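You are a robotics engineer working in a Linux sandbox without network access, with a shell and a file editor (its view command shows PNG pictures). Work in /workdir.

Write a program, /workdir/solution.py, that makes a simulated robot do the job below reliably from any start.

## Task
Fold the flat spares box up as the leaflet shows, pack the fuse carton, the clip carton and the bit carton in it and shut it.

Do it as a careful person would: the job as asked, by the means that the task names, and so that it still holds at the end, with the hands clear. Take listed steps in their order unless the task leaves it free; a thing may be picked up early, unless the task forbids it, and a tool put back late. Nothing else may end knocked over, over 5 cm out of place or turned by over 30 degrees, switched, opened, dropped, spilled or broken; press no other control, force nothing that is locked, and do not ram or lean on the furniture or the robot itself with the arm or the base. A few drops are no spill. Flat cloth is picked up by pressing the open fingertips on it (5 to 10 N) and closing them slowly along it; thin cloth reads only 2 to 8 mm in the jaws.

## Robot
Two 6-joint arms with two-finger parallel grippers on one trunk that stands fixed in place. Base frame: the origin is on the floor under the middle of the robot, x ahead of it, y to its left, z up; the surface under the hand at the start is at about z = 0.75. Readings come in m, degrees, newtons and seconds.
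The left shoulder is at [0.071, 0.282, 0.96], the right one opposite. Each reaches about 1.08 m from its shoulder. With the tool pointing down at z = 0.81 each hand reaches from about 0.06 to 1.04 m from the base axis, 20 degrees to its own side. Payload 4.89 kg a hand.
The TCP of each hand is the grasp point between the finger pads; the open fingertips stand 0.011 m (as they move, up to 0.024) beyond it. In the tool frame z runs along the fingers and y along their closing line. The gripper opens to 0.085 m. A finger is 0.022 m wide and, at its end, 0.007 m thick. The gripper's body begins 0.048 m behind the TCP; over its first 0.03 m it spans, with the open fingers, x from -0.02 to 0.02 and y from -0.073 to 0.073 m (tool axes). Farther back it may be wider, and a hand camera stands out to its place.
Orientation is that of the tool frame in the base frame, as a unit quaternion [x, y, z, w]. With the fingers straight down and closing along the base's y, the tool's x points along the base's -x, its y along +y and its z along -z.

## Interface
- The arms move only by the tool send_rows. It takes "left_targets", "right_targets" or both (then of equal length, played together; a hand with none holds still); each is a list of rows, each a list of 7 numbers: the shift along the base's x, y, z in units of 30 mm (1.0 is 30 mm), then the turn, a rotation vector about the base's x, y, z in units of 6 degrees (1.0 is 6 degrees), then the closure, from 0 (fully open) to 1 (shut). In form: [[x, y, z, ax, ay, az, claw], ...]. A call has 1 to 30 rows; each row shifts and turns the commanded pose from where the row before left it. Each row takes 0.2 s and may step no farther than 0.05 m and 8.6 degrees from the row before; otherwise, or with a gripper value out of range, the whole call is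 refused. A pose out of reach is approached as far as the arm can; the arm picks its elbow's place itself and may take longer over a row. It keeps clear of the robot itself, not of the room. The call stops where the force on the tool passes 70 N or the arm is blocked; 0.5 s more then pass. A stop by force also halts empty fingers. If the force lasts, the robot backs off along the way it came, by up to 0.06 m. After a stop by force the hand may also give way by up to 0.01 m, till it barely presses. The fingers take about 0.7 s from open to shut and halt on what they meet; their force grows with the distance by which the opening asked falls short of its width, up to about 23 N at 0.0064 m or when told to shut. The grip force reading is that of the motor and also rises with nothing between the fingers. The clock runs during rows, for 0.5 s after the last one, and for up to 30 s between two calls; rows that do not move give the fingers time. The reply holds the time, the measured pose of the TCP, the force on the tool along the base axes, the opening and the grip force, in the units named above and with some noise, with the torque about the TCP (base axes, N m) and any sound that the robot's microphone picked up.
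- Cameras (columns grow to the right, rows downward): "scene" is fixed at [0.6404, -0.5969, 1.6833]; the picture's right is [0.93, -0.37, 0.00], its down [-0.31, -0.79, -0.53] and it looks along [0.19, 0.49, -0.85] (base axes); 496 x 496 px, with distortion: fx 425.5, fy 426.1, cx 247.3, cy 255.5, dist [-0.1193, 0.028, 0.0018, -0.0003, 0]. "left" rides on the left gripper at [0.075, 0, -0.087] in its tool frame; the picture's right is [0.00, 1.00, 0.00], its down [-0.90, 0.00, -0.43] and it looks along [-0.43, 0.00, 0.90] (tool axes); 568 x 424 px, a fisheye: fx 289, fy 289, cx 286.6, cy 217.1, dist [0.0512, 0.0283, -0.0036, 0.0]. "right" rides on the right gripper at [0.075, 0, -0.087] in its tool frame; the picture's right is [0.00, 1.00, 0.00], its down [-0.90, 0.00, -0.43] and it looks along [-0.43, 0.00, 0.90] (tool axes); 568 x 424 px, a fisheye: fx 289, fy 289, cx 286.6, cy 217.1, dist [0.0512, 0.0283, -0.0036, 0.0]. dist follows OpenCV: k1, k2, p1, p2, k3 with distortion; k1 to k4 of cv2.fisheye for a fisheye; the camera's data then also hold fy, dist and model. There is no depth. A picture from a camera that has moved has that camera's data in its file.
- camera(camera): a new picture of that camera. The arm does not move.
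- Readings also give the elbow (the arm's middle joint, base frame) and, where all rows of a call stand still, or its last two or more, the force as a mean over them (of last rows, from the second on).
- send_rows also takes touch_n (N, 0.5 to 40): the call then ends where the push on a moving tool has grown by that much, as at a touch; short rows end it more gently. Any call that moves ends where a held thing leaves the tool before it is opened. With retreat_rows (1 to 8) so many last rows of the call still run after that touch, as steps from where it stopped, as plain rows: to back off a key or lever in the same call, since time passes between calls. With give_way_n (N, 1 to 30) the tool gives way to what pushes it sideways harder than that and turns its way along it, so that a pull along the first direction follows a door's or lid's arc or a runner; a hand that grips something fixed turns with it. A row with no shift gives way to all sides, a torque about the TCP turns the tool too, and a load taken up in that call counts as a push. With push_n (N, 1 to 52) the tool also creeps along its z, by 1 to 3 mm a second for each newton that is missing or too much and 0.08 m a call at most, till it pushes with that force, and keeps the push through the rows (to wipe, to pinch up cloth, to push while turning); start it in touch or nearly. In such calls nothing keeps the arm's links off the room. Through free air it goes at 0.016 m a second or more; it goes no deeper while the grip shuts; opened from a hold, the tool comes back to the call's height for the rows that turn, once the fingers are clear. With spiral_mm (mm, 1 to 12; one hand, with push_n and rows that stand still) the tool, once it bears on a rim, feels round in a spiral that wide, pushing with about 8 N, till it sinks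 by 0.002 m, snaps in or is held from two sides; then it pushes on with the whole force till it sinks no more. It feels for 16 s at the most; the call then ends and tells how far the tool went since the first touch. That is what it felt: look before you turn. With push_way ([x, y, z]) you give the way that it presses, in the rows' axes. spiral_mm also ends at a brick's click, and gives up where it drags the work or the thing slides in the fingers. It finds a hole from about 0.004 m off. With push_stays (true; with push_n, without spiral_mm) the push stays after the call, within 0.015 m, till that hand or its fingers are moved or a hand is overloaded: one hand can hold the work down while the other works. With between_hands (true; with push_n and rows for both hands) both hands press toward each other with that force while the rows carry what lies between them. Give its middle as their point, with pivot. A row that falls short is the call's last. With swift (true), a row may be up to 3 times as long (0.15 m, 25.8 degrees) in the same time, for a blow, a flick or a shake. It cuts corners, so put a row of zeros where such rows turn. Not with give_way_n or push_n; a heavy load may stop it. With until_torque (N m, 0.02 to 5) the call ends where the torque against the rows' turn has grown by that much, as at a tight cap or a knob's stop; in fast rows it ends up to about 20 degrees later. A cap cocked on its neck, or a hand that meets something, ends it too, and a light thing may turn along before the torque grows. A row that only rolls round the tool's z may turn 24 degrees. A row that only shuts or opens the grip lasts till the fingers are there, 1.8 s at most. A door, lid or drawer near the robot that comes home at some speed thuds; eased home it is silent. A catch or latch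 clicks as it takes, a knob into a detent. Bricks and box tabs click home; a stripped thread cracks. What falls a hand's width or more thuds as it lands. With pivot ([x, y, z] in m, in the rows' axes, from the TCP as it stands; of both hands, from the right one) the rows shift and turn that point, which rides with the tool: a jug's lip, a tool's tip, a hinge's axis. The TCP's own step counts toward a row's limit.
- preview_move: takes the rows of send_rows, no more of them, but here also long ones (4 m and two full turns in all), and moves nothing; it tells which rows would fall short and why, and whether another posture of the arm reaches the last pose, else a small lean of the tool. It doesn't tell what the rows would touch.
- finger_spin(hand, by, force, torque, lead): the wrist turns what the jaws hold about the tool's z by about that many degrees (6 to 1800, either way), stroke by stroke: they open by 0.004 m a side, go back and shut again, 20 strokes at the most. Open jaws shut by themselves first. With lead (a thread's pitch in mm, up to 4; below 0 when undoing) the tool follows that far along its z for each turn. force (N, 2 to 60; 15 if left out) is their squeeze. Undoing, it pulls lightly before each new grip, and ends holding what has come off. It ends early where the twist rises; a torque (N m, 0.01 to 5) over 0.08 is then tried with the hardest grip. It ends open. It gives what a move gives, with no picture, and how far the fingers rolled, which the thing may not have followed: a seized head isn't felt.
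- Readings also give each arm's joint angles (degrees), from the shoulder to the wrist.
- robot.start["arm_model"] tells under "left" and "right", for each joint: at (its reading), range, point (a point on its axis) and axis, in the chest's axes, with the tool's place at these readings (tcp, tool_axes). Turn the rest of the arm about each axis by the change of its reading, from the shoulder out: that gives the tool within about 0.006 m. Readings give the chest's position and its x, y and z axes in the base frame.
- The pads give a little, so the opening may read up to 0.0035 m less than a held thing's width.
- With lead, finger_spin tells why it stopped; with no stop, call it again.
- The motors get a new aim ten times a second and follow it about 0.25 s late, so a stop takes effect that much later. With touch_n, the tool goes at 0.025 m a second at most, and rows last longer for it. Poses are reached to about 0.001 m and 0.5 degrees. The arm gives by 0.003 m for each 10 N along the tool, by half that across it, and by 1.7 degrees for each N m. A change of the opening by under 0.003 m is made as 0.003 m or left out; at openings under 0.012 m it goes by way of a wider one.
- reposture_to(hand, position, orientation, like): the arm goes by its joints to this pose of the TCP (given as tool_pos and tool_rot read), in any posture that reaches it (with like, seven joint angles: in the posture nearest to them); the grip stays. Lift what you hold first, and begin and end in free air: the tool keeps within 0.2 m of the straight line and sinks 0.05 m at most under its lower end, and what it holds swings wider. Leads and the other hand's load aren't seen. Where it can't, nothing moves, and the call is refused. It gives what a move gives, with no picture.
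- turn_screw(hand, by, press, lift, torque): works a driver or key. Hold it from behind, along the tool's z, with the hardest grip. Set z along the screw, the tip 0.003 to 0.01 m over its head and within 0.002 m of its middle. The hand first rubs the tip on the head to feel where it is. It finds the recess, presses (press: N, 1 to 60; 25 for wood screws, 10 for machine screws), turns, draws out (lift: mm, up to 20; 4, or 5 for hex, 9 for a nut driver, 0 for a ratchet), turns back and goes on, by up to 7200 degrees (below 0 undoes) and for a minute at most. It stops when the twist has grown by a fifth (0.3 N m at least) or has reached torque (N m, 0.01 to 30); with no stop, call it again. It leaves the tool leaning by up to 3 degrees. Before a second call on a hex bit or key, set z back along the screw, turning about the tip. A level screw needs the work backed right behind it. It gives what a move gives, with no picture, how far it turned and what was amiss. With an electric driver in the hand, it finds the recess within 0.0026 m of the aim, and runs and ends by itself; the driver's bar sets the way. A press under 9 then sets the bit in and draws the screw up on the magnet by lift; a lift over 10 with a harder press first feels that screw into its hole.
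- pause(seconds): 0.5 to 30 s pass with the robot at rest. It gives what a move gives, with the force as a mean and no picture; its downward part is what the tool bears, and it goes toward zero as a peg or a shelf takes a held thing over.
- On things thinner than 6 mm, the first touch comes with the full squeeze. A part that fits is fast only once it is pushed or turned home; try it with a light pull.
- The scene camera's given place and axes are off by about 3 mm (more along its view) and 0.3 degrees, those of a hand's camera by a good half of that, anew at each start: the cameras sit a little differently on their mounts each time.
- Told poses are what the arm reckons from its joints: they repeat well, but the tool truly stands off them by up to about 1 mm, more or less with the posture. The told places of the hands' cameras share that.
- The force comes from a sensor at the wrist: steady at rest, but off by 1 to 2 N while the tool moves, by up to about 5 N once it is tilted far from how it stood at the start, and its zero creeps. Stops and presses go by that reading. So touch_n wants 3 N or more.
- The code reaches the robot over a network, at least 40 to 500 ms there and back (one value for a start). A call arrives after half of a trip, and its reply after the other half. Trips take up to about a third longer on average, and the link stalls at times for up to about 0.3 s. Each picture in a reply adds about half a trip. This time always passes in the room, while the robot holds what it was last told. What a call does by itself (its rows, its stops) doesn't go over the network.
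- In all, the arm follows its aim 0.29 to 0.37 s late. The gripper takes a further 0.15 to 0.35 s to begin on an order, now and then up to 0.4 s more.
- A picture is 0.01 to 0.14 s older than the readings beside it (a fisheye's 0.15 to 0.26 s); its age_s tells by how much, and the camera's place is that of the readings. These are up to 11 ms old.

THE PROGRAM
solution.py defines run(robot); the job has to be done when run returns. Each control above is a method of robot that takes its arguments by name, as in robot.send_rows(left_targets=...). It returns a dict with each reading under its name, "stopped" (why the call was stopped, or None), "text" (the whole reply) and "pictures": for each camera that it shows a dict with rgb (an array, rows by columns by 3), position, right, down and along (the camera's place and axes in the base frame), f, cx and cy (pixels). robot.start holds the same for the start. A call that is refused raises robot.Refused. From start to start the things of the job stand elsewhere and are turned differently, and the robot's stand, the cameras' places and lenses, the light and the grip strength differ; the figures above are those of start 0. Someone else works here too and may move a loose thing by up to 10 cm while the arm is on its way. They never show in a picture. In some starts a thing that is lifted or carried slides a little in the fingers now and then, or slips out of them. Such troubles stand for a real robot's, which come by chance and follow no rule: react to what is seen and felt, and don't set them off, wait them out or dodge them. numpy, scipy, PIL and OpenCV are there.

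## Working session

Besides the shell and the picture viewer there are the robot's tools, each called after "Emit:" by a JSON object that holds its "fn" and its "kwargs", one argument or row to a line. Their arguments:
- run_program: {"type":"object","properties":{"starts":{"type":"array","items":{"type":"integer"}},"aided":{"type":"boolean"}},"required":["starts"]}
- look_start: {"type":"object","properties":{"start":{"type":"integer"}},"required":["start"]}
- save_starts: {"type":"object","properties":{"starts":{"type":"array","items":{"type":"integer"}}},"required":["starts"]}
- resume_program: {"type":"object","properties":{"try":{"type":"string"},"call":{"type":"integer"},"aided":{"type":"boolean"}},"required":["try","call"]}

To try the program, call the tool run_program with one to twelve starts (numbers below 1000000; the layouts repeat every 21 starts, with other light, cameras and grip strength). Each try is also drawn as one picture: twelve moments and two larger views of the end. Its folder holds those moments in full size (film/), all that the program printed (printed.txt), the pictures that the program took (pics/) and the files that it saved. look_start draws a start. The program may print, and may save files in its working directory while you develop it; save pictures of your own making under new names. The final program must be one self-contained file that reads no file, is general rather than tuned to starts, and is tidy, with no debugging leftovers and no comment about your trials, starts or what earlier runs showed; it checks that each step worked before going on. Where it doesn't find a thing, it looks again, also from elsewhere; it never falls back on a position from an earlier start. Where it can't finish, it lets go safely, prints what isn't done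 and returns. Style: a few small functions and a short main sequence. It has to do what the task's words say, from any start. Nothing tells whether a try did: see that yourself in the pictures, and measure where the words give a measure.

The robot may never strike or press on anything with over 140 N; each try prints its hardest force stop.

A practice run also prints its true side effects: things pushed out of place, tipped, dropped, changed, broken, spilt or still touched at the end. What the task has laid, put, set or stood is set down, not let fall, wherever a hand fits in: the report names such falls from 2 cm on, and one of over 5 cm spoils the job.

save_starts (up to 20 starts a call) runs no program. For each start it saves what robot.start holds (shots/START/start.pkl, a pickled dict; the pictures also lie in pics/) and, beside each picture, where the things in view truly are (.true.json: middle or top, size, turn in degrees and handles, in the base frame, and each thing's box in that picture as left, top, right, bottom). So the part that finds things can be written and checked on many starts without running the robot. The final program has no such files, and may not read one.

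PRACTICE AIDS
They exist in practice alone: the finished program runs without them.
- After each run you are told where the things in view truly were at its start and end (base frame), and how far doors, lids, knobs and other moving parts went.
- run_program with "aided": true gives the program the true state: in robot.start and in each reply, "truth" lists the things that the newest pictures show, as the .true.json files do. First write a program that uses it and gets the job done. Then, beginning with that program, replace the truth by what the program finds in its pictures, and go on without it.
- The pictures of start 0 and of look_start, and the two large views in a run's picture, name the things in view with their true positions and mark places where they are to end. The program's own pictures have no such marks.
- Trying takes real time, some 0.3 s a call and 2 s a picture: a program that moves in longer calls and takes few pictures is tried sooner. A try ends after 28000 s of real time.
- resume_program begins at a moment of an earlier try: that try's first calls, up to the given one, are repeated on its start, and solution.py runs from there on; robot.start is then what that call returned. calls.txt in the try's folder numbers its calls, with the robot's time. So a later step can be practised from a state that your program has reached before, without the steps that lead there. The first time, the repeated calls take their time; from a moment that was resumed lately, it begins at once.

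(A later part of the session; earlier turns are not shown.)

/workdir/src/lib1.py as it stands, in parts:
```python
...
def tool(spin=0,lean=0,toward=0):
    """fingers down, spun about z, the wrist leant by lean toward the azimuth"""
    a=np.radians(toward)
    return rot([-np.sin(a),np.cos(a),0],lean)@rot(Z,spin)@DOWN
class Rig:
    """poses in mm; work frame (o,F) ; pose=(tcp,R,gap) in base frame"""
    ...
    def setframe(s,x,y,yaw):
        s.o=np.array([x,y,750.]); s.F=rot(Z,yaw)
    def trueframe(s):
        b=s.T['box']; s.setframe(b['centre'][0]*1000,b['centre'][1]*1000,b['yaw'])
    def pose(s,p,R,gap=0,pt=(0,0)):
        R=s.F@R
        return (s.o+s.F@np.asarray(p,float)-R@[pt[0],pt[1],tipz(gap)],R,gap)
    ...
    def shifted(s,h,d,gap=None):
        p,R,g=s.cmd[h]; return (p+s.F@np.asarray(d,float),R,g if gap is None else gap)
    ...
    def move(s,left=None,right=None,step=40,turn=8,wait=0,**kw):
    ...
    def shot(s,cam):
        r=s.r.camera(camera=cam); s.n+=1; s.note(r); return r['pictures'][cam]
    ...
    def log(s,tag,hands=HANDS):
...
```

Emit:
{"fn": "run_program", "kwargs": {
  "starts": [2],
  "aided": true
}}

```text
start 2: the program ran to its end; ended at 49 s after 20 calls; force stops 0; side effects: spares box is still touched; picture: runs/004_start2/film.png
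truly, at the start (base frame, m): flat spares box middle [0.739, -0.137, 0.751], turned -1.0 degrees; fuse carton middle [0.627, 0.305, 0.769], turned -98.0 degrees; flat spares box inside top [0.739, -0.135, 0.753], turned -1.0 degrees; clip carton middle [0.709, 0.298, 0.769], turned -94.0 degrees; bit carton middle [0.79, 0.292, 0.768], turned -90.0 degrees; flat spares box left side middle [0.628, -0.134, 0.751], turned to 0.0 degrees (shut 90.0, open 0.0); flat spares box left front ear middle [0.626, -0.247, 0.751], turned to -0.0 degrees (shut 90.0, open 0.0); flat spares box left back ear middle [0.631, -0.024, 0.751], turned to 0.0 degrees (shut 90.0, open 0.0); spares board middle [0.709, 0.298, 0.754], turned -94.0 degrees; flat spares box front wall middle [0.737, -0.248, 0.751], turned to -0.0 degrees (shut 90.0, open 0.0); flat spares box wall top middle [0.736, -0.276, 0.751], turned to -0.0 degrees (shut 90.0, open 0.0); flat spares box back wall middle [0.742, -0.026, 0.751], turned to -0.0 degrees (shut 90.0, open 0.0); flat spares box inner wall middle [0.735, -0.303, 0.751], turned to -0.0 degrees (shut 90.0, open 0.0); flat spares box left lid wing middle [0.643, 0.086, 0.751], turned to 0.0 degrees (shut 90.0, open 0.0); flat spares box lid flap middle [0.746, 0.182, 0.751], turned to 0.0 degrees (shut 90.0, open 0.0); steel parts dish middle [0.68, 0.64, 0.762], turned -90.0 degrees
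truly, at the end (base frame, m): flat spares box middle [0.74, -0.137, 0.751], turned -1.0 degrees; fuse carton middle [0.627, 0.305, 0.769], turned -98.0 degrees; flat spares box inside top [0.74, -0.135, 0.753], turned -1.0 degrees; clip carton middle [0.709, 0.298, 0.769], turned -94.0 degrees; bit carton middle [0.79, 0.292, 0.768], turned -90.0 degrees; flat spares box left side middle [0.629, -0.135, 0.752], turned to 1.0 degrees (shut 90.0, open 0.0); flat spares box back wall middle [0.742, -0.026, 0.751], turned to 0.1 degrees (shut 90.0, open 0.0); flat spares box left front ear middle [0.627, -0.247, 0.752], turned to -0.0 degrees (shut 90.0, open 0.0); flat spares box right back ear middle [0.853, -0.029, 0.752], turned to 0.1 degrees (shut 90.0, open 0.0); flat spares box left back ear middle [0.631, -0.024, 0.752], turned to 0.0 degrees (shut 90.0, open 0.0); flat spares box right side middle [0.851, -0.139, 0.752], turned to 0.0 degrees (shut 90.0, open 0.0); flat spares box front wall middle [0.738, -0.248, 0.752], turned to -0.0 degrees (shut 90.0, open 0.0); flat spares box lid middle [0.745, 0.08, 0.752], turned to -0.1 degrees (shut 90.0, open 0.0); flat spares box wall top middle [0.737, -0.276, 0.752], turned to -0.0 degrees (shut 90.0, open 0.0); flat spares box inner wall middle [0.737, -0.304, 0.752], turned to -0.0 degrees (shut 90.0, open 0.0); flat spares box right lid wing middle [0.846, 0.081, 0.752], turned to -0.0 degrees (shut 90.0, open 0.0)
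truly, parts that move: flat spares box left side turns from 90 (shut) to 0 (open) degrees: 0 at the start, 0 to 3.3 on the way, 1 at the end; flat spares box left front ear turns from 90 (shut) to 0 (open) degrees: -0 at the start, -0 to -0 on the way, -0 at the end; flat spares box left back ear turns from 90 (shut) to 0 (open) degrees: 0 at the start, 0 to 0 on the way, 0 at the end; flat spares box front wall turns from 90 (shut) to 0 (open) degrees: -0 at the start, -0 to -0 on the way, -0 at the end; flat spares box wall top turns from 90 (shut) to 0 (open) degrees: -0 at the start, -0 to -0 on the way, -0 at the end; flat spares box back wall turns from 90 (shut) to 0 (open) degrees: -0 at the start, -0 to 0.1 on the way, 0.1 at the end; flat spares box inner wall turns from 90 (shut) to 0 (open) degrees: -0 at the start, -0 to -0 on the way, -0 at the end; flat spares box left lid wing turns from 90 (shut) to 0 (open) degrees: 0 at the start, 0 to 0 on the way, 0 at the end
  4 press      l[ 0.9 49.4  6. ] f[-5.1  2.5 16.9] r[-150.2  -20.5    0.1] f[ 0.1 -0.3 -0.5] box(0,0,1,y-1,t0) 
  5 arc 0      l[ 1.2 49.3  6.1] f[-4.2  2.2 16.3] r[-145.8  -20.2   -0.2] f[-2.5 -0.1  0.1] box(0,0,1,y-1,t0) 
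  6 arc 6      l[ 1.6 49.2  6. ] f[-2.3  1.6 16.5] r[-145.6  -19.8    4.3] f[-2.8  0.2 -0.6] box(1,0,1,y-1,t0) L=3
  7 arc 15     l[ 1.6 49.3  6. ] f[-2.5  1.8 16.7] r[-143.4  -20.    11.3] f[-0.1  0.2 -0.5] box(1,0,1,y-1,t0) L=1
  8 arc 30     l[ 1.6 49.3  6. ] f[-2.5  1.9 16.7] r[-138.6  -20.1   22.6] f[ 0.3 -0.4 -0.8] box(1,0,1,y-1,t0) L=1
  9 arc 45     l[ 1.5 49.3  6.1] f[-2.4  1.8 16.8] r[-130.7  -20.3   32. ] f[-0.5 -0.2 -0.7] box(1,0,1,y-1,t0) L=1
 10 push -105  r[-116.3  -19.3   27.8] f[-0.5  0.1 -0.1] box(1,0,1,y-1,t0) L=1
 11 push -88   r[-99.  -19.5  27.7] f[-0.2  0.2 -0.2] box(1,0,1,y-1,t0) L=1
 12 push -115  r[-126.1  -20.    27.5] f[ 0.1  0.2 -0.3] box(1,0,1,y-1,t0) L=1
 13 push -76   r[-87.1 -19.9  27.1] f[ 0.   0.  -0.9] box(1,0,1,y-1,t0) L=1
 14 push -110  r[-120.9  -19.7   27.5] f[ 0.5 -0.2 -0.4] box(1,0,1,y-1,t0) L=1
 15 push -66   r[-77.6 -19.8  27.8] f[ 0.  -0.5 -0.6] box(1,0,1,y-1,t0) L=1
 16 push -100  r[-110.8  -19.8   27.9] f[ 0.5  0.  -0.9] box(1,0,1,y-1,t0) L=1
 17 push -58   r[-69.7 -19.5  27.8] f[-0.   0.2 -0.5] box(1,0,1,y-1,t0) L=1
 18 push -100  r[-111.   -19.8   27.5] f[-0.2  0.2 -0.1] box(1,0,1,y-1,t0) L=1
 19 later      l[ 1.6 49.2  6.1] f[-1.6  1.7 16.5] r[-111.   -19.8   27.5] f[-0.2  0.2 -0.1] box(1,0,1,y-1,t0) L=1
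```

```bash
cd /workdir; pip list 2>/dev/null | head -40; which gcc g++ cc; cat > exp.py <<'E'
import time
def run(robot):
    t0=time.time(); print(time.strftime('%X'))
    g=Rig(robot); g.trueframe()
    var={-1:0,-8:1,3:2}[round(g.T['box']['yaw'])]
    RL=tool(90,20,90); RR=tool(0,0,0); gap=40; pt=(-11,0); ov=5
    if var==1: RR=tool(90,0,0); gap=0; pt=(0,-7.5); ov=5
    if var==2: ov=8
    g.move(left=g.pose([0,50,100],RL,0),right=g.pose([-150,-20,80],RR,gap,pt))
    g.shot('right'); print('t',time.time()-t0)
    g.move(left=[g.pose([0,50,12],RL,0),g.pose([0,50,4],RL,0),g.pose([0,50,-4],RL,0)],right=[g.pose([-145,-20,10],RR,gap,pt),g.pose([-143,-20,3],RR,gap,pt),g.pose([-140,-20,0.],RR,gap,pt)],wait=1); g.log('press');  print('t',time.time()-t0)
    x0=-135.7+ov
    def arc(a):
        a=np.radians(a); return g.pose([x0+49.2*(1-np.cos(a)),-20,49.2*np.sin(a)*0.9],RR,gap,pt)
    for A in ([0,0],[3,6,9],[14,20,28,36,45]):
        g.move(right=[arc(a) for a in A]); g.log(f'arc {A[-1]}')
    print('t',time.time()-t0)
    if g.T['left side']['now']<10: return
    for x in (-88,-115,-74,-110,-58,-100):
        g.move(right=g.pose([x,-20,26],RR,gap,pt),step=12,wait=1); g.log(f'push {x}',['right'])
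    print('t',time.time()-t0)
    robot.pause(seconds=4); g.shot('right'); g.log('later'); print('t',time.time()-t0,time.strftime('%X'))
E
cat src/lib1.py exp.py > solution.py
```

```text
which: no gcc in (/usr/local/sbin:/usr/local/bin:/usr/sbin:/usr/bin:/sbin:/bin)
which: no g++ in (/usr/local/sbin:/usr/local/bin:/usr/sbin:/usr/bin:/sbin:/bin)
which: no cc in (/usr/local/sbin:/usr/local/bin:/usr/sbin:/usr/bin:/sbin:/bin)
```

Emit:
{"fn": "run_program", "kwargs": {
  "starts": [2,4,12],
  "aided": true
}}

```text
start 2: the program ran to its end; ended at 11 s after 6 calls; force stops 0; side effects: spares box is still touched; picture: runs/005_start2/film.png
truly, at the start (base frame, m): flat spares box middle [0.739, -0.137, 0.751], turned -1.0 degrees; fuse carton middle [0.627, 0.305, 0.769], turned -98.0 degrees; flat spares box inside top [0.739, -0.135, 0.753], turned -1.0 degrees; clip carton middle [0.709, 0.298, 0.769], turned -94.0 degrees; bit carton middle [0.79, 0.292, 0.768], turned -90.0 degrees; flat spares box left side middle [0.628, -0.134, 0.751], turned to 0.0 degrees (shut 90.0, open 0.0); flat spares box left front ear middle [0.626, -0.247, 0.751], turned to -0.0 degrees (shut 90.0, open 0.0); flat spares box left back ear middle [0.631, -0.024, 0.751], turned to 0.0 degrees (shut 90.0, open 0.0); spares board middle [0.709, 0.298, 0.754], turned -94.0 degrees; flat spares box front wall middle [0.737, -0.248, 0.751], turned to -0.0 degrees (shut 90.0, open 0.0); flat spares box wall top middle [0.736, -0.276, 0.751], turned to -0.0 degrees (shut 90.0, open 0.0); flat spares box back wall middle [0.742, -0.026, 0.751], turned to -0.0 degrees (shut 90.0, open 0.0); flat spares box inner wall middle [0.735, -0.303, 0.751], turned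 to -0.0 degrees (shut 90.0, open 0.0); flat spares box left lid wing middle [0.643, 0.086, 0.751], turned to 0.0 degrees (shut 90.0, open 0.0); flat spares box lid flap middle [0.746, 0.182, 0.751], turned to 0.0 degrees (shut 90.0, open 0.0); steel parts dish middle [0.68, 0.64, 0.762], turned -90.0 degrees
truly, at the end (base frame, m): flat spares box middle [0.742, -0.137, 0.751], turned -1.0 degrees; fuse carton middle [0.627, 0.305, 0.769], turned -98.0 degrees; flat spares box inside top [0.742, -0.135, 0.753], turned -1.0 degrees; clip carton middle [0.709, 0.298, 0.769], turned -94.0 degrees; bit carton middle [0.79, 0.292, 0.768], turned -90.0 degrees; flat spares box left side middle [0.631, -0.135, 0.752], turned to 0.0 degrees (shut 90.0, open 0.0); flat spares box back wall middle [0.744, -0.026, 0.751], turned to 0.1 degrees (shut 90.0, open 0.0); flat spares box left front ear middle [0.63, -0.248, 0.752], turned to 0.0 degrees (shut 90.0, open 0.0); flat spares box right back ear middle [0.855, -0.028, 0.752], turned to 0.1 degrees (shut 90.0, open 0.0); flat spares box left back ear middle [0.633, -0.025, 0.751], turned to 0.1 degrees (shut 90.0, open 0.0); flat spares box right side middle [0.853, -0.138, 0.752], turned to 0.1 degrees (shut 90.0, open 0.0); flat spares box lid middle [0.745, 0.08, 0.752], turned to -0.1 degrees (shut 90.0, open 0.0); flat spares box front wall middle [0.741, -0.248, 0.752], turned to -0.0 degrees (shut 90.0, open 0.0); flat spares box wall top middle [0.74, -0.276, 0.752], turned to -0.0 degrees (shut 90.0, open 0.0); flat spares box right lid wing middle [0.846, 0.082, 0.752], turned to 0.0 degrees (shut 90.0, open 0.0); flat spares box left lid wing middle [0.644, 0.085, 0.752], turned to 0.0 degrees (shut 90.0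, open 0.0)
truly, parts that move: flat spares box left side turns from 90 (shut) to 0 (open) degrees: 0 at the start, 0 to 5.7 on the way, 0 at the end; flat spares box left front ear turns from 90 (shut) to 0 (open) degrees: -0 at the start, -0 to -0 on the way, 0 at the end; flat spares box left back ear turns from 90 (shut) to 0 (open) degrees: 0 at the start, 0 to 0.1 on the way, 0.1 at the end; flat spares box front wall turns from 90 (shut) to 0 (open) degrees: -0 at the start, -0 to -0 on the way, -0 at the end; flat spares box wall top turns from 90 (shut) to 0 (open) degrees: -0 at the start, -0 to -0 on the way, -0 at the end; flat spares box back wall turns from 90 (shut) to 0 (open) degrees: -0 at the start, -0 to 0.1 on the way, 0.1 at the end; flat spares box inner wall turns from 90 (shut) to 0 (open) degrees: -0 at the start, -0 to -0 on the way, -0 at the end; flat spares box left lid wing turns from 90 (shut) to 0 (open) degrees: 0 at the start, 0 to 0 on the way, 0 at the end
07:47:23
t 4.6842591762542725
  3 press      l[ 0.9 49.3  6.2] f[-5.6  2.9 20.1] r[-152.   -20.1   -0.1] f[-0.1  0.3 -0.6] box(0,0,1,y-1,t0) 
t 7.042084693908691
  4 arc 0      l[ 2.2 49.3  6. ] f[-1.3  1.8 19.2] r[-144.2  -20.5   -0.3] f[-6.4 -2.5  0.6] box(2,0,1,y-1,t0) 
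  5 arc 9      l[ 2.6 49.4  6. ] f[-0.7  1.8 19.1] r[-143.6  -20.2    5. ] f[-4.3 -2.  -2.3] box(3,0,1,y-1,t0) L=6
  6 arc 45     l[ 3.4 49.4  6.3] f[ 1.1  1.1 18.7] r[-128.1  -20.    30.8] f[ 0.2  0.  -0.7] box(3,0,1,y-1,t0) 
t 14.410383462905884

start 4: the program ran to its end; ended at 11 s after 6 calls; force stops 0; side effects: spares box is still touched; picture: runs/005_start4/film.png
truly, at the start (base frame, m): flat spares box middle [0.735, -0.228, 0.751], turned -8.0 degrees; fuse carton middle [0.833, 0.216, 0.769], turned 77.0 degrees; flat spares box inside top [0.735, -0.226, 0.753], turned -8.0 degrees; clip carton middle [0.752, 0.228, 0.769], turned 81.0 degrees; bit carton middle [0.671, 0.241, 0.768], turned 85.0 degrees; flat spares box left side middle [0.625, -0.213, 0.751], turned to 0.0 degrees (shut 90.0, open 0.0); flat spares box left back ear middle [0.64, -0.103, 0.751], turned to 0.0 degrees (shut 90.0, open 0.0); flat spares box left front ear middle [0.61, -0.325, 0.751], turned to -0.0 degrees (shut 90.0, open 0.0); flat spares box back wall middle [0.75, -0.118, 0.751], turned to -0.0 degrees (shut 90.0, open 0.0); flat spares box front wall middle [0.72, -0.338, 0.751], turned to -0.0 degrees (shut 90.0, open 0.0); flat spares box wall top middle [0.716, -0.366, 0.751], turned to -0.0 degrees (shut 90.0, open 0.0); flat spares box right side middle [0.845, -0.243, 0.751], turned to 0.0 degrees (shut 90.0, open 0.0); flat spares box inner wall middle [0.712, -0.393, 0.751], turned to -0.0 degrees (shut 90.0, open 0.0); flat spares box right back ear middle [0.86, -0.133, 0.751], turned to 0.0 degrees (shut 90.0, open 0.0); flat spares box right front ear middle [0.83, -0.355, 0.751], turned to -0.0 degrees (shut 90.0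, open 0.0); spares board middle [0.752, 0.228, 0.754], turned 81.0 degrees
truly, at the end (base frame, m): flat spares box middle [0.736, -0.229, 0.751], turned -8.0 degrees; fuse carton middle [0.833, 0.216, 0.769], turned 77.0 degrees; flat spares box inside top [0.737, -0.227, 0.753], turned -8.0 degrees; clip carton middle [0.752, 0.228, 0.769], turned 81.0 degrees; bit carton middle [0.671, 0.241, 0.768], turned 85.0 degrees; flat spares box back wall middle [0.751, -0.118, 0.751], turned to 0.1 degrees (shut 90.0, open 0.0); flat spares box left side middle [0.626, -0.214, 0.752], turned to 0.6 degrees (shut 90.0, open 0.0); flat spares box left front ear middle [0.612, -0.326, 0.752], turned to 0.0 degrees (shut 90.0, open 0.0); flat spares box left back ear middle [0.641, -0.104, 0.752], turned to 0.0 degrees (shut 90.0, open 0.0); flat spares box right back ear middle [0.861, -0.134, 0.752], turned to 0.1 degrees (shut 90.0, open 0.0); flat spares box right side middle [0.847, -0.243, 0.752], turned to 0.0 degrees (shut 90.0, open 0.0); flat spares box lid middle [0.765, -0.013, 0.752], turned to -0.1 degrees (shut 90.0, open 0.0); flat spares box front wall middle [0.722, -0.339, 0.752], turned to -0.0 degrees (shut 90.0, open 0.0); flat spares box wall top middle [0.718, -0.367, 0.752], turned to -0.0 degrees (shut 90.0, open 0.0); flat spares box left lid wing middle [0.665, 0.003, 0.752], turned to 0.0 degrees (shut 90.0, open 0.0); flat spares box right lid wing middle [0.866, -0.023, 0.752], turned to 0.0 degrees (shut 90.0, open 0.0)
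truly, parts that move: flat spares box left side turns from 90 (shut) to 0 (open) degrees: 0 at the start, 0 to 0.6 on the way, 0.6 at the end; flat spares box left back ear turns from 90 (shut) to 0 (open) degrees: 0 at the start, 0 to 0 on the way, 0 at the end; flat spares box left front ear turns from 90 (shut) to 0 (open) degrees: -0 at the start, -0 to -0 on the way, 0 at the end; flat spares box back wall turns from 90 (shut) to 0 (open) degrees: -0 at the start, -0 to 0.1 on the way, 0.1 at the end; flat spares box front wall turns from 90 (shut) to 0 (open) degrees: -0 at the start, -0 to -0 on the way, -0 at the end; flat spares box wall top turns from 90 (shut) to 0 (open) degrees: -0 at the start, -0 to -0 on the way, -0 at the end; flat spares box right side turns from 90 (shut) to 0 (open) degrees: 0 at the start, 0 to 0 on the way, 0 at the end; flat spares box inner wall turns from 90 (shut) to 0 (open) degrees: -0 at the start, -0 to -0 on the way, -0 at the end
07:47:26
t 5.493533611297607
  3 press      l[ 0.2 50.5  5.9] f[-4.6  0.2 20.1] r[-147.1  -19.1    0.6] f[-0.  -0.4  0.2] box(0,0,1,y-8,t0) 
t 8.10608458518982
  4 arc 0      l[ 0.5 50.6  5.9] f[-3.7 -0.3 19.5] r[-139.9  -18.9    0.2] f[-4.3  0.3  0.6] box(1,-1,1,y-8,t0) 
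  5 arc 9      l[ 0.9 50.4  6. ] f[-2.2 -0.7 19.9] r[-138.1  -19.1    7.2] f[-0.4 -0.8 -0.7] box(1,-1,1,y-8,t0) L=1
  6 arc 45     l[ 0.9 50.4  6. ] f[-2.3 -0.6 19.8] r[-124.1  -19.2   31.7] f[-0.4 -0.2 -0.1] box(1,-1,1,y-8,t0) L=1
t 15.096240520477295

start 12: the program ran to its end; ended at 30 s after 14 calls; force stops 0; side effects: spares box is still touched; picture: runs/005_start12/film.png
truly, at the start (base frame, m): flat spares box middle [0.714, -0.246, 0.751], turned 3.0 degrees; fuse carton middle [0.679, 0.201, 0.769], turned -111.0 degrees; flat spares box inside top [0.714, -0.245, 0.753], turned 3.0 degrees; clip carton middle [0.758, 0.177, 0.769], turned -107.0 degrees; bit carton middle [0.836, 0.153, 0.768], turned -103.0 degrees; flat spares box left side middle [0.603, -0.252, 0.751], turned to 0.0 degrees (shut 90.0, open 0.0); flat spares box left front ear middle [0.609, -0.364, 0.751], turned to -0.0 degrees (shut 90.0, open 0.0); flat spares box left back ear middle [0.599, -0.141, 0.751], turned to 0.0 degrees (shut 90.0, open 0.0); flat spares box front wall middle [0.72, -0.358, 0.751], turned to -0.0 degrees (shut 90.0, open 0.0); flat spares box back wall middle [0.709, -0.135, 0.751], turned to -0.0 degrees (shut 90.0, open 0.0); flat spares box wall top middle [0.721, -0.385, 0.751], turned to -0.0 degrees (shut 90.0, open 0.0); flat spares box inner wall middle [0.722, -0.413, 0.751], turned to -0.0 degrees (shut 90.0, open 0.0); flat spares box left lid wing middle [0.603, -0.031, 0.751], turned to 0.0 degrees (shut 90.0, open 0.0); spares board middle [0.758, 0.177, 0.754], turned -107.0 degrees; flat spares box right side middle [0.826, -0.241, 0.751], turned to 0.0 degrees (shut 90.0, open 0.0); flat spares box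 lid flap middle [0.7, 0.072, 0.751], turned to 0.0 degrees (shut 90.0, open 0.0)
truly, at the end (base frame, m): flat spares box middle [0.722, -0.246, 0.751], turned 5.0 degrees; fuse carton middle [0.679, 0.201, 0.769], turned -111.0 degrees; flat spares box inside top [0.722, -0.244, 0.753], turned 5.0 degrees; clip carton middle [0.758, 0.177, 0.769], turned -107.0 degrees; bit carton middle [0.836, 0.153, 0.768], turned -103.0 degrees; flat spares box left side middle [0.612, -0.255, 0.758], turned to 14.6 degrees (shut 90.0, open 0.0); flat spares box back wall middle [0.712, -0.135, 0.752], turned to 0.2 degrees (shut 90.0, open 0.0); flat spares box left front ear middle [0.622, -0.367, 0.758], turned to 0.0 degrees (shut 90.0, open 0.0); flat spares box left back ear middle [0.603, -0.145, 0.758], turned to 0.1 degrees (shut 90.0, open 0.0); flat spares box right back ear middle [0.823, -0.126, 0.752], turned to 0.3 degrees (shut 90.0, open 0.0); flat spares box right side middle [0.833, -0.236, 0.752], turned to 0.2 degrees (shut 90.0, open 0.0); flat spares box front wall middle [0.731, -0.357, 0.752], turned to 0.0 degrees (shut 90.0, open 0.0); flat spares box lid middle [0.703, -0.029, 0.752], turned to -0.2 degrees (shut 90.0, open 0.0); flat spares box wall top middle [0.734, -0.384, 0.752], turned to 0.0 degrees (shut 90.0, open 0.0); flat spares box left lid wing middle [0.602, -0.035, 0.752], turned to 0.0 degrees (shut 90.0, open 0.0); flat spares box right lid wing middle [0.804, -0.018, 0.752], turned to 0.0 degrees (shut 90.0, open 0.0)
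truly, parts that move: flat spares box left side turns from 90 (shut) to 0 (open) degrees: 0 at the start, 0 to 38.6 on the way, 14.6 at the end; flat spares box left front ear turns from 90 (shut) to 0 (open) degrees: -0 at the start, -0 to -0 on the way, 0 at the end; flat spares box left back ear turns from 90 (shut) to 0 (open) degrees: 0 at the start, 0 to 0.1 on the way, 0.1 at the end; flat spares box front wall turns from 90 (shut) to 0 (open) degrees: -0 at the start, -0 to -0 on the way, 0 at the end; flat spares box back wall turns from 90 (shut) to 0 (open) degrees: -0 at the start, -0 to 0.2 on the way, 0.2 at the end; flat spares box wall top turns from 90 (shut) to 0 (open) degrees: -0 at the start, -0 to -0 on the way, 0 at the end; flat spares box inner wall turns from 90 (shut) to 0 (open) degrees: -0 at the start, -0 to -0 on the way, 0 at the end; flat spares box left lid wing turns from 90 (shut) to 0 (open) degrees: 0 at the start, 0 to 0 on the way, 0 at the end
07:47:23
t 5.010201930999756
  3 press      l[ 1.4 50.5  6.6] f[-5.   2.6 17.8] r[-151.2  -19.9    0.6] f[-0.3 -0.4 -0.1] box(1,-0,1,y3,t0) 
t 7.946479558944702
  4 arc 0      l[ 3.8 50.9  6.5] f[ 1.6  1.1 15.9] r[-141.7  -20.3   -0.1] f[-10.4  -3.    1.4] box(4,-0,1,y3,t0) 
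  5 arc 9      l[ 4.2 50.9  6.5] f[ 2.9  1.3 16. ] r[-140.8  -20.8    5. ] f[-8.6 -2.  -2.4] box(5,-0,1,y4,t0) L=6
  6 arc 45     l[ 5.7 50.7  6.6] f[ 6.6  1.  15. ] r[-128.4  -20.9   31. ] f[-11.9  -3.7   3. ] box(7,-0,1,y4,t0) L=39
t 16.31913161277771
  7 push -88   r[-99.2 -20.1  26.4] f[-0.7 -0.2  0. ] box(8,-0,1,y5,t0) L=15
  8 push -115  r[-125.8  -20.2   25.9] f[-0.  -0.2 -0.1] box(8,-0,1,y5,t0) L=15
  9 push -74   r[-85.2 -20.2  26.1] f[-0.2 -0.7 -0.3] box(8,-0,1,y5,t0) L=15
 10 push -110  r[-121.2  -20.3   26.3] f[ 0.2 -0.9 -0.8] box(8,-0,1,y5,t0) L=15
 11 push -58   r[-69.4 -20.7  25.4] f[-0.4 -0.5 -0.1] box(8,-0,1,y5,t0) L=15
 12 push -100  r[-110.9  -20.    25.7] f[ 0.7 -0.6  0.3] box(8,-0,1,y5,t0) L=15
t 31.659037351608276
 13 later      l[ 4.6 50.6  6.6] f[ 3.3  1.2 16.4] r[-110.9  -20.    25.7] f[ 0.7 -0.6  0.3] box(8,-0,1,y5,t0) L=15
t 39.25291204452515 07:48:02
```

```bash
cd /workdir
cat > exp.py <<'E'
def run(robot):
    g=Rig(robot); g.trueframe()
    RL=tool(0,0,0); RR=tool(0,0,0); gap=40; pt=(-11,0); ov=7
    RL=tool(90,25,90)
    g.move(left=g.pose([25,20,100],RL,50),right=g.pose([-150,-20,80],RR,gap,pt))
    g.shot('right')
    g.move(left=[g.pose([25,20,12],RL,50),g.pose([25,20,4],RL,50),g.pose([25,20,-6],RL,50)],right=[g.pose([-145,-20,10],RR,gap,pt),g.pose([-143,-20,3],RR,gap,pt),g.pose([-140,-20,0.],RR,gap,pt)],wait=1); g.log('press')
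    x0=-135.7+ov
    def arc(a):
        a=np.radians(a); return g.pose([x0+49.2*(1-np.cos(a)),-20,49.2*np.sin(a)*0.9],RR,gap,pt)
    for A in ([0,0],[3,6,9],[14,20,28,36,45]):
        g.move(right=[arc(a) for a in A]); g.log(f'arc {A[-1]}')
    g.move(right=g.pose([-145,-20,30],RR,gap,pt)); g.log('off')
    if g.T['left side']['now']<8: return
    g.move(right=[g.pose([x,-20,z],RR,gap,pt) for x,z in [(-142,1),(-131,1),(-128,6),(-124,12),(-118,19),(-110,23)]]); g.log('again')
    for x,z in ((-100,23),(-88,23),(-120,23),(-76,23),(-115,23),(-66,23),(-110,23),(-54,20),(-105,20),(-42,14),(-100,20)):
        g.move(right=g.pose([x,-20,z],RR,gap,pt),step=12,wait=2); g.log(f'push {x}',['right'])
    robot.pause(seconds=10); g.shot('right'); g.log('later')
E
cat src/lib1.py exp.py > solution.py
```

```text
(no output)
```

Emit:
{"fn": "run_program", "kwargs": {
  "starts": [2],
  "aided": true
}}

```text
start 2: the program ran to its end; ended at 13 s after 7 calls; force stops 0; side effects: spares box is still touched; picture: runs/006_start2/film.png
truly, at the start (base frame, m): flat spares box middle [0.739, -0.137, 0.751], turned -1.0 degrees; fuse carton middle [0.627, 0.305, 0.769], turned -98.0 degrees; flat spares box inside top [0.739, -0.135, 0.753], turned -1.0 degrees; clip carton middle [0.709, 0.298, 0.769], turned -94.0 degrees; bit carton middle [0.79, 0.292, 0.768], turned -90.0 degrees; flat spares box left side middle [0.628, -0.134, 0.751], turned to 0.0 degrees (shut 90.0, open 0.0); flat spares box left front ear middle [0.626, -0.247, 0.751], turned to -0.0 degrees (shut 90.0, open 0.0); flat spares box left back ear middle [0.631, -0.024, 0.751], turned to 0.0 degrees (shut 90.0, open 0.0); spares board middle [0.709, 0.298, 0.754], turned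 -94.0 degrees; flat spares box front wall middle [0.737, -0.248, 0.751], turned to -0.0 degrees (shut 90.0, open 0.0); flat spares box wall top middle [0.736, -0.276, 0.751], turned to -0.0 degrees (shut 90.0, open 0.0); flat spares box back wall middle [0.742, -0.026, 0.751], turned to -0.0 degrees (shut 90.0, open 0.0); flat spares box inner wall middle [0.735, -0.303, 0.751], turned to -0.0 degrees (shut 90.0, open 0.0); flat spares box left lid wing middle [0.643, 0.086, 0.751], turned to 0.0 degrees (shut 90.0, open 0.0); flat spares box lid flap middle [0.746, 0.182, 0.751], turned to 0.0 degrees (shut 90.0, open 0.0); steel parts dish middle [0.68, 0.64, 0.762], turned -90.0 degrees
truly, at the end (base frame, m): flat spares box middle [0.744, -0.137, 0.751], turned -1.0 degrees; fuse carton middle [0.627, 0.305, 0.769], turned -98.0 degrees; flat spares box inside top [0.744, -0.135, 0.753], turned -1.0 degrees; clip carton middle [0.709, 0.298, 0.769], turned -94.0 degrees; bit carton middle [0.79, 0.292, 0.768], turned -90.0 degrees; flat spares box left side middle [0.633, -0.135, 0.754], turned to 6.1 degrees (shut 90.0, open 0.0); flat spares box back wall middle [0.746, -0.025, 0.751], turned to 0.1 degrees (shut 90.0, open 0.0); flat spares box right side middle [0.855, -0.138, 0.752], turned to 0.1 degrees (shut 90.0, open 0.0); flat spares box left front ear middle [0.632, -0.247, 0.754], turned to 0.0 degrees (shut 90.0, open 0.0); flat spares box right back ear middle [0.857, -0.027, 0.752], turned to 0.2 degrees (shut 90.0, open 0.0); flat spares box front wall middle [0.742, -0.248, 0.752], turned to 0.1 degrees (shut 90.0, open 0.0); flat spares box left back ear middle [0.635, -0.024, 0.754], turned to 0.2 degrees (shut 90.0, open 0.0); flat spares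 box right front ear middle [0.853, -0.251, 0.752], turned to -0.0 degrees (shut 90.0, open 0.0); flat spares box wall top middle [0.742, -0.276, 0.752], turned to 0.0 degrees (shut 90.0, open 0.0); flat spares box lid middle [0.747, 0.081, 0.751], turned to -0.1 degrees (shut 90.0, open 0.0); flat spares box inner wall middle [0.742, -0.303, 0.752], turned to 0.0 degrees (shut 90.0, open 0.0)
truly, parts that move: flat spares box left side turns from 90 (shut) to 0 (open) degrees: 0 at the start, 0 to 7 on the way, 6.1 at the end; flat spares box left front ear turns from 90 (shut) to 0 (open) degrees: -0 at the start, -0 to -0 on the way, 0 at the end; flat spares box left back ear turns from 90 (shut) to 0 (open) degrees: 0 at the start, 0 to 0.2 on the way, 0.2 at the end; flat spares box front wall turns from 90 (shut) to 0 (open) degrees: -0 at the start, -0 to 0.1 on the way, 0.1 at the end; flat spares box wall top turns from 90 (shut) to 0 (open) degrees: -0 at the start, -0 to -0 on the way, 0 at the end; flat spares box back wall turns from 90 (shut) to 0 (open) degrees: -0 at the start, -0 to 0.1 on the way, 0.1 at the end; flat spares box inner wall turns from 90 (shut) to 0 (open) degrees: -0 at the start, -0 to -0 on the way, 0 at the end; flat spares box left lid wing turns from 90 (shut) to 0 (open) degrees: 0 at the start, 0 to 0 on the way, 0 at the end
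  3 press      l[25.5 19.9  7.3] f[-3.6  1.6 22.9] r[-151.2  -20.1    0.9] f[-0.1  0.2 -0.2] box(0,0,1,y-1,t0) 
  4 arc 0      l[27.  20.3  7. ] f[ 0.1  2.4 21.9] r[-142.8  -20.     0.1] f[-8.8 -1.7 -0.1] box(3,0,1,y-1,t0) 
  5 arc 9      l[27.2 20.3  6.9] f[-0.   2.4 21.8] r[-142.1  -19.9    6. ] f[-6.5 -2.1 -2.8] box(4,0,1,y-1,t0) L=7
  6 arc 45     l[28.1 20.2  6.9] f[ 2.7  1.3 20.8] r[-125.9  -19.8   32.2] f[-0.3  0.1 -0.3] box(5,0,1,y-1,t0) L=6
  7 off        l[28.1 20.2  6.9] f[ 2.4  1.3 20.6] r[-156.3  -19.8   30.3] f[ 0.7 -0.2 -1.2] box(5,0,1,y-1,t0) L=6
```

```bash
cd /workdir; cat > exp.py <<'E'
def run(robot):
    g=Rig(robot); g.trueframe()
    RR=tool(0,0,0); gap=40; pt=(-11,0)
    RL=tool(0,20,90)
    g.move(left=g.pose([25,20,100],RL,0),right=g.pose([-150,-20,80],RR,gap,pt))
    g.shot('right')
    g.move(left=[g.pose([25,20,12],RL,0),g.pose([25,20,4],RL,0),g.pose([25,20,-10],RL,0)],right=[g.pose([-145,-20,10],RR,gap,pt),g.pose([-143,-20,3],RR,gap,pt),g.pose([-139,-20,0.],RR,gap,pt)],wait=1); g.log('press')
    x0=-135.7+3
    def arc(a):
        a=np.radians(a); return g.pose([x0+49.2*(1-np.cos(a)),-20,49.2*np.sin(a)*0.95],RR,gap,pt)
    g.move(right=arc(0)); g.log('meet')
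    g.move(right=[arc(a) for a in (0,0,0,3,6,10,15,21,28,34,40)],push_n=10,push_way=[float(x) for x in g.F@X]); g.log('arc')
    g.move(right=g.pose([-145,-20,30],RR,gap,pt)); g.log('off')
    if g.T['left side']['now']<6: return
    g.move(right=[g.pose([x,-20,z],RR,gap,pt) for x,z in [(-142,1),(-131,1),(-128,6),(-124,12),(-118,19),(-110,23)]]); g.log('again')
    for x,z in ((-100,23),(-88,23),(-120,23),(-76,23),(-115,23),(-66,23),(-110,23),(-54,20),(-105,20),(-42,14),(-100,20)):
        g.move(right=g.pose([x,-20,z],RR,gap,pt),step=12,wait=2); g.log(f'push {x}',['right'])
    robot.pause(seconds=10); g.shot('right'); g.log('later')
E
cat src/lib1.py exp.py > solution.py
```

```text
(no output)
```

Emit:
{"fn": "run_program", "kwargs": {
  "starts": [2],
  "aided": true
}}

```text
start 2: the program ran to its end; ended at 12 s after 6 calls; force stops 0; side effects: spares box is still touched; picture: runs/007_start2/film.png
truly, at the start (base frame, m): flat spares box middle [0.739, -0.137, 0.751], turned -1.0 degrees; fuse carton middle [0.627, 0.305, 0.769], turned -98.0 degrees; flat spares box inside top [0.739, -0.135, 0.753], turned -1.0 degrees; clip carton middle [0.709, 0.298, 0.769], turned -94.0 degrees; bit carton middle [0.79, 0.292, 0.768], turned -90.0 degrees; flat spares box left side middle [0.628, -0.134, 0.751], turned to 0.0 degrees (shut 90.0, open 0.0); flat spares box left front ear middle [0.626, -0.247, 0.751], turned to -0.0 degrees (shut 90.0, open 0.0); flat spares box left back ear middle [0.631, -0.024, 0.751], turned to 0.0 degrees (shut 90.0, open 0.0); spares board middle [0.709, 0.298, 0.754], turned -94.0 degrees; flat spares box front wall middle [0.737, -0.248, 0.751], turned to -0.0 degrees (shut 90.0, open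 0.0); flat spares box wall top middle [0.736, -0.276, 0.751], turned to -0.0 degrees (shut 90.0, open 0.0); flat spares box back wall middle [0.742, -0.026, 0.751], turned to -0.0 degrees (shut 90.0, open 0.0); flat spares box inner wall middle [0.735, -0.303, 0.751], turned to -0.0 degrees (shut 90.0, open 0.0); flat spares box left lid wing middle [0.643, 0.086, 0.751], turned to 0.0 degrees (shut 90.0, open 0.0); flat spares box lid flap middle [0.746, 0.182, 0.751], turned to 0.0 degrees (shut 90.0, open 0.0); steel parts dish middle [0.68, 0.64, 0.762], turned -90.0 degrees
truly, at the end (base frame, m): flat spares box middle [0.741, -0.137, 0.751], turned -1.0 degrees; fuse carton middle [0.627, 0.305, 0.769], turned -98.0 degrees; flat spares box inside top [0.741, -0.135, 0.753], turned -1.0 degrees; clip carton middle [0.709, 0.298, 0.769], turned -94.0 degrees; bit carton middle [0.79, 0.292, 0.768], turned -90.0 degrees; flat spares box left side middle [0.63, -0.135, 0.751], turned to 0.0 degrees (shut 90.0, open 0.0); flat spares box back wall middle [0.743, -0.026, 0.751], turned to 0.1 degrees (shut 90.0, open 0.0); flat spares box right side middle [0.852, -0.139, 0.751], turned to 0.0 degrees (shut 90.0, open 0.0); flat spares box left front ear middle [0.628, -0.247, 0.752], turned to -0.0 degrees (shut 90.0, open 0.0); flat spares box right back ear middle [0.854, -0.028, 0.751], turned to 0.1 degrees (shut 90.0, open 0.0); flat spares box front wall middle [0.739, -0.248, 0.752], turned to -0.0 degrees (shut 90.0, open 0.0); flat spares box left back ear middle [0.632, -0.024, 0.751], turned to 0.0 degrees (shut 90.0, open 0.0); flat spares box right front ear middle [0.85, -0.252, 0.752], turned to -0.0 degrees (shut 90.0, open 0.0); flat spares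 box wall top middle [0.738, -0.276, 0.752], turned to -0.0 degrees (shut 90.0, open 0.0); flat spares box lid middle [0.745, 0.08, 0.752], turned to -0.0 degrees (shut 90.0, open 0.0); flat spares box inner wall middle [0.738, -0.304, 0.752], turned to -0.0 degrees (shut 90.0, open 0.0)
truly, parts that move: flat spares box left side turns from 90 (shut) to 0 (open) degrees: 0 at the start, 0 to 0 on the way, 0 at the end; flat spares box left front ear turns from 90 (shut) to 0 (open) degrees: -0 at the start, -0 to -0 on the way, -0 at the end; flat spares box left back ear turns from 90 (shut) to 0 (open) degrees: 0 at the start, 0 to 0 on the way, 0 at the end; flat spares box front wall turns from 90 (shut) to 0 (open) degrees: -0 at the start, -0 to -0 on the way, -0 at the end; flat spares box wall top turns from 90 (shut) to 0 (open) degrees: -0 at the start, -0 to -0 on the way, -0 at the end; flat spares box back wall turns from 90 (shut) to 0 (open) degrees: -0 at the start, -0 to 0.1 on the way, 0.1 at the end; flat spares box inner wall turns from 90 (shut) to 0 (open) degrees: -0 at the start, -0 to -0 on the way, -0 at the end; flat spares box left lid wing turns from 90 (shut) to 0 (open) degrees: 0 at the start, 0 to 0 on the way, 0 at the end
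  3 press      l[25.4 20.5  3.1] f[-6.9  3.3 24.7] r[-150.5  -20.1    0.8] f[-0.1  0.2  0. ] box(0,0,1,y-1,t0) 
  4 meet       l[25.9 20.4  3.1] f[-4.9  3.  23.8] r[-145.8  -19.9    1. ] f[-5.8 -0.7  1.5] box(1,0,1,y-1,t0) 
  5 arc        l[27.  20.4  2.9] f[-0.7  1.9 24. ] r[-127.6  -19.7   30.7] f[-0.7 -0.2 -0.3] box(2,0,1,y-1,t0) 
  6 off        l[27.1 20.4  2.9] f[-0.1  1.9 23.6] r[-156.1  -20.3   29.9] f[-0.2  0.2 -0.1] box(2,0,1,y-1,t0)
```

```bash
cd /workdir
cat > exp.py <<'E'
def boxpose(g):
    b=g.T['box']; return b['centre'][0]*1000,b['centre'][1]*1000,b['yaw']
def slide(g,h,at,goal,depth):
    x,y,yaw=boxpose(g); g.setframe(x,y,yaw)
    d=(goal[2]-yaw+180)%360-180
    spin=min((0,90,180,-90),key=lambda s:abs((yaw+s+d/2+180)%360-180))
    R=tool(spin)
    g.move(**{h:g.pose([*at,60],R,85)})
    g.move(**{h:[g.pose([*at,8],R,85),g.pose([*at,2.8-depth],R,85)]},wait=1); g.log('press',[h])
    P=[]
    a=g.o+g.F@[*at,0]; g.setframe(*goal); b=g.o+g.F@[*at,0]
    n=int(max(abs(d)/6,np.linalg.norm(b-a)/15,1))
    for t in np.arange(1,n+1)/n:
        g.setframe(*(a+(b-a)*t)[:2],yaw+d*t); P.append(g.pose([0,0,2.8-depth],R,85))
    g.setframe(*goal)
    g.move(**{h:P},wait=1); g.log('slid',[h])
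    g.move(**{h:g.shifted(h,[0,0,100])})
def run(robot):
    g=Rig(robot)
    var={-1:0,-8:1,3:2}[round(g.T['box']['yaw'])]
    edge=[500,555,550][var]
    goal=(edge+40,-100,-90)
    g.setframe(0,0,0)
    g.move(left=g.pose([550,300,250],tool(),0))
    at,depth=[((0,40),2),((0,40),5),((0,111),3)][var]
    for k in range(3):
        slide(g,'right',at,goal,depth)
        x,y,yaw=boxpose(g)
        if abs(yaw+90)<5: break
    g.shot('right'); g.trueframe()
    RH=tool(90,25,0)
    RL=tool(90,45,180)
    pt=(0,7.5)
    if (RL@Y)[2]<0: pt=(0,-7.5)
    g.move(right=g.pose([20,-20,60],RH,0),left=g.pose([-160,-64,60],RL,0,pt))
    g.move(right=[g.pose([20,-20,10],RH,0),g.pose([20,-20,-6],RH,0)],left=[g.pose([-150,-64,-8],RL,0,pt),g.pose([-120,-64,-8],RL,0,pt)],step=20); g.log('under')
    def at(a,r=33):
        a=np.radians(a); return g.pose([-86.5-r*np.cos(a)-1.4*np.sin(a),-64,1.4+r*np.sin(a)-1.4*np.cos(a)],RL,0,pt)
    for A in ([0,15,30],[45,60],[75,90],[60],[90,110],[70],[100,115,130],[110,90],[110,130,150],[130,110,90]):
        g.move(left=[at(a) for a in A],wait=2); g.log(f'fold {A[-1]}',['left'])
    robot.pause(seconds=10); g.shot('scene'); g.log('later')
E
cat src/lib1.py exp.py > solution.py
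```

```text
(no output)
```

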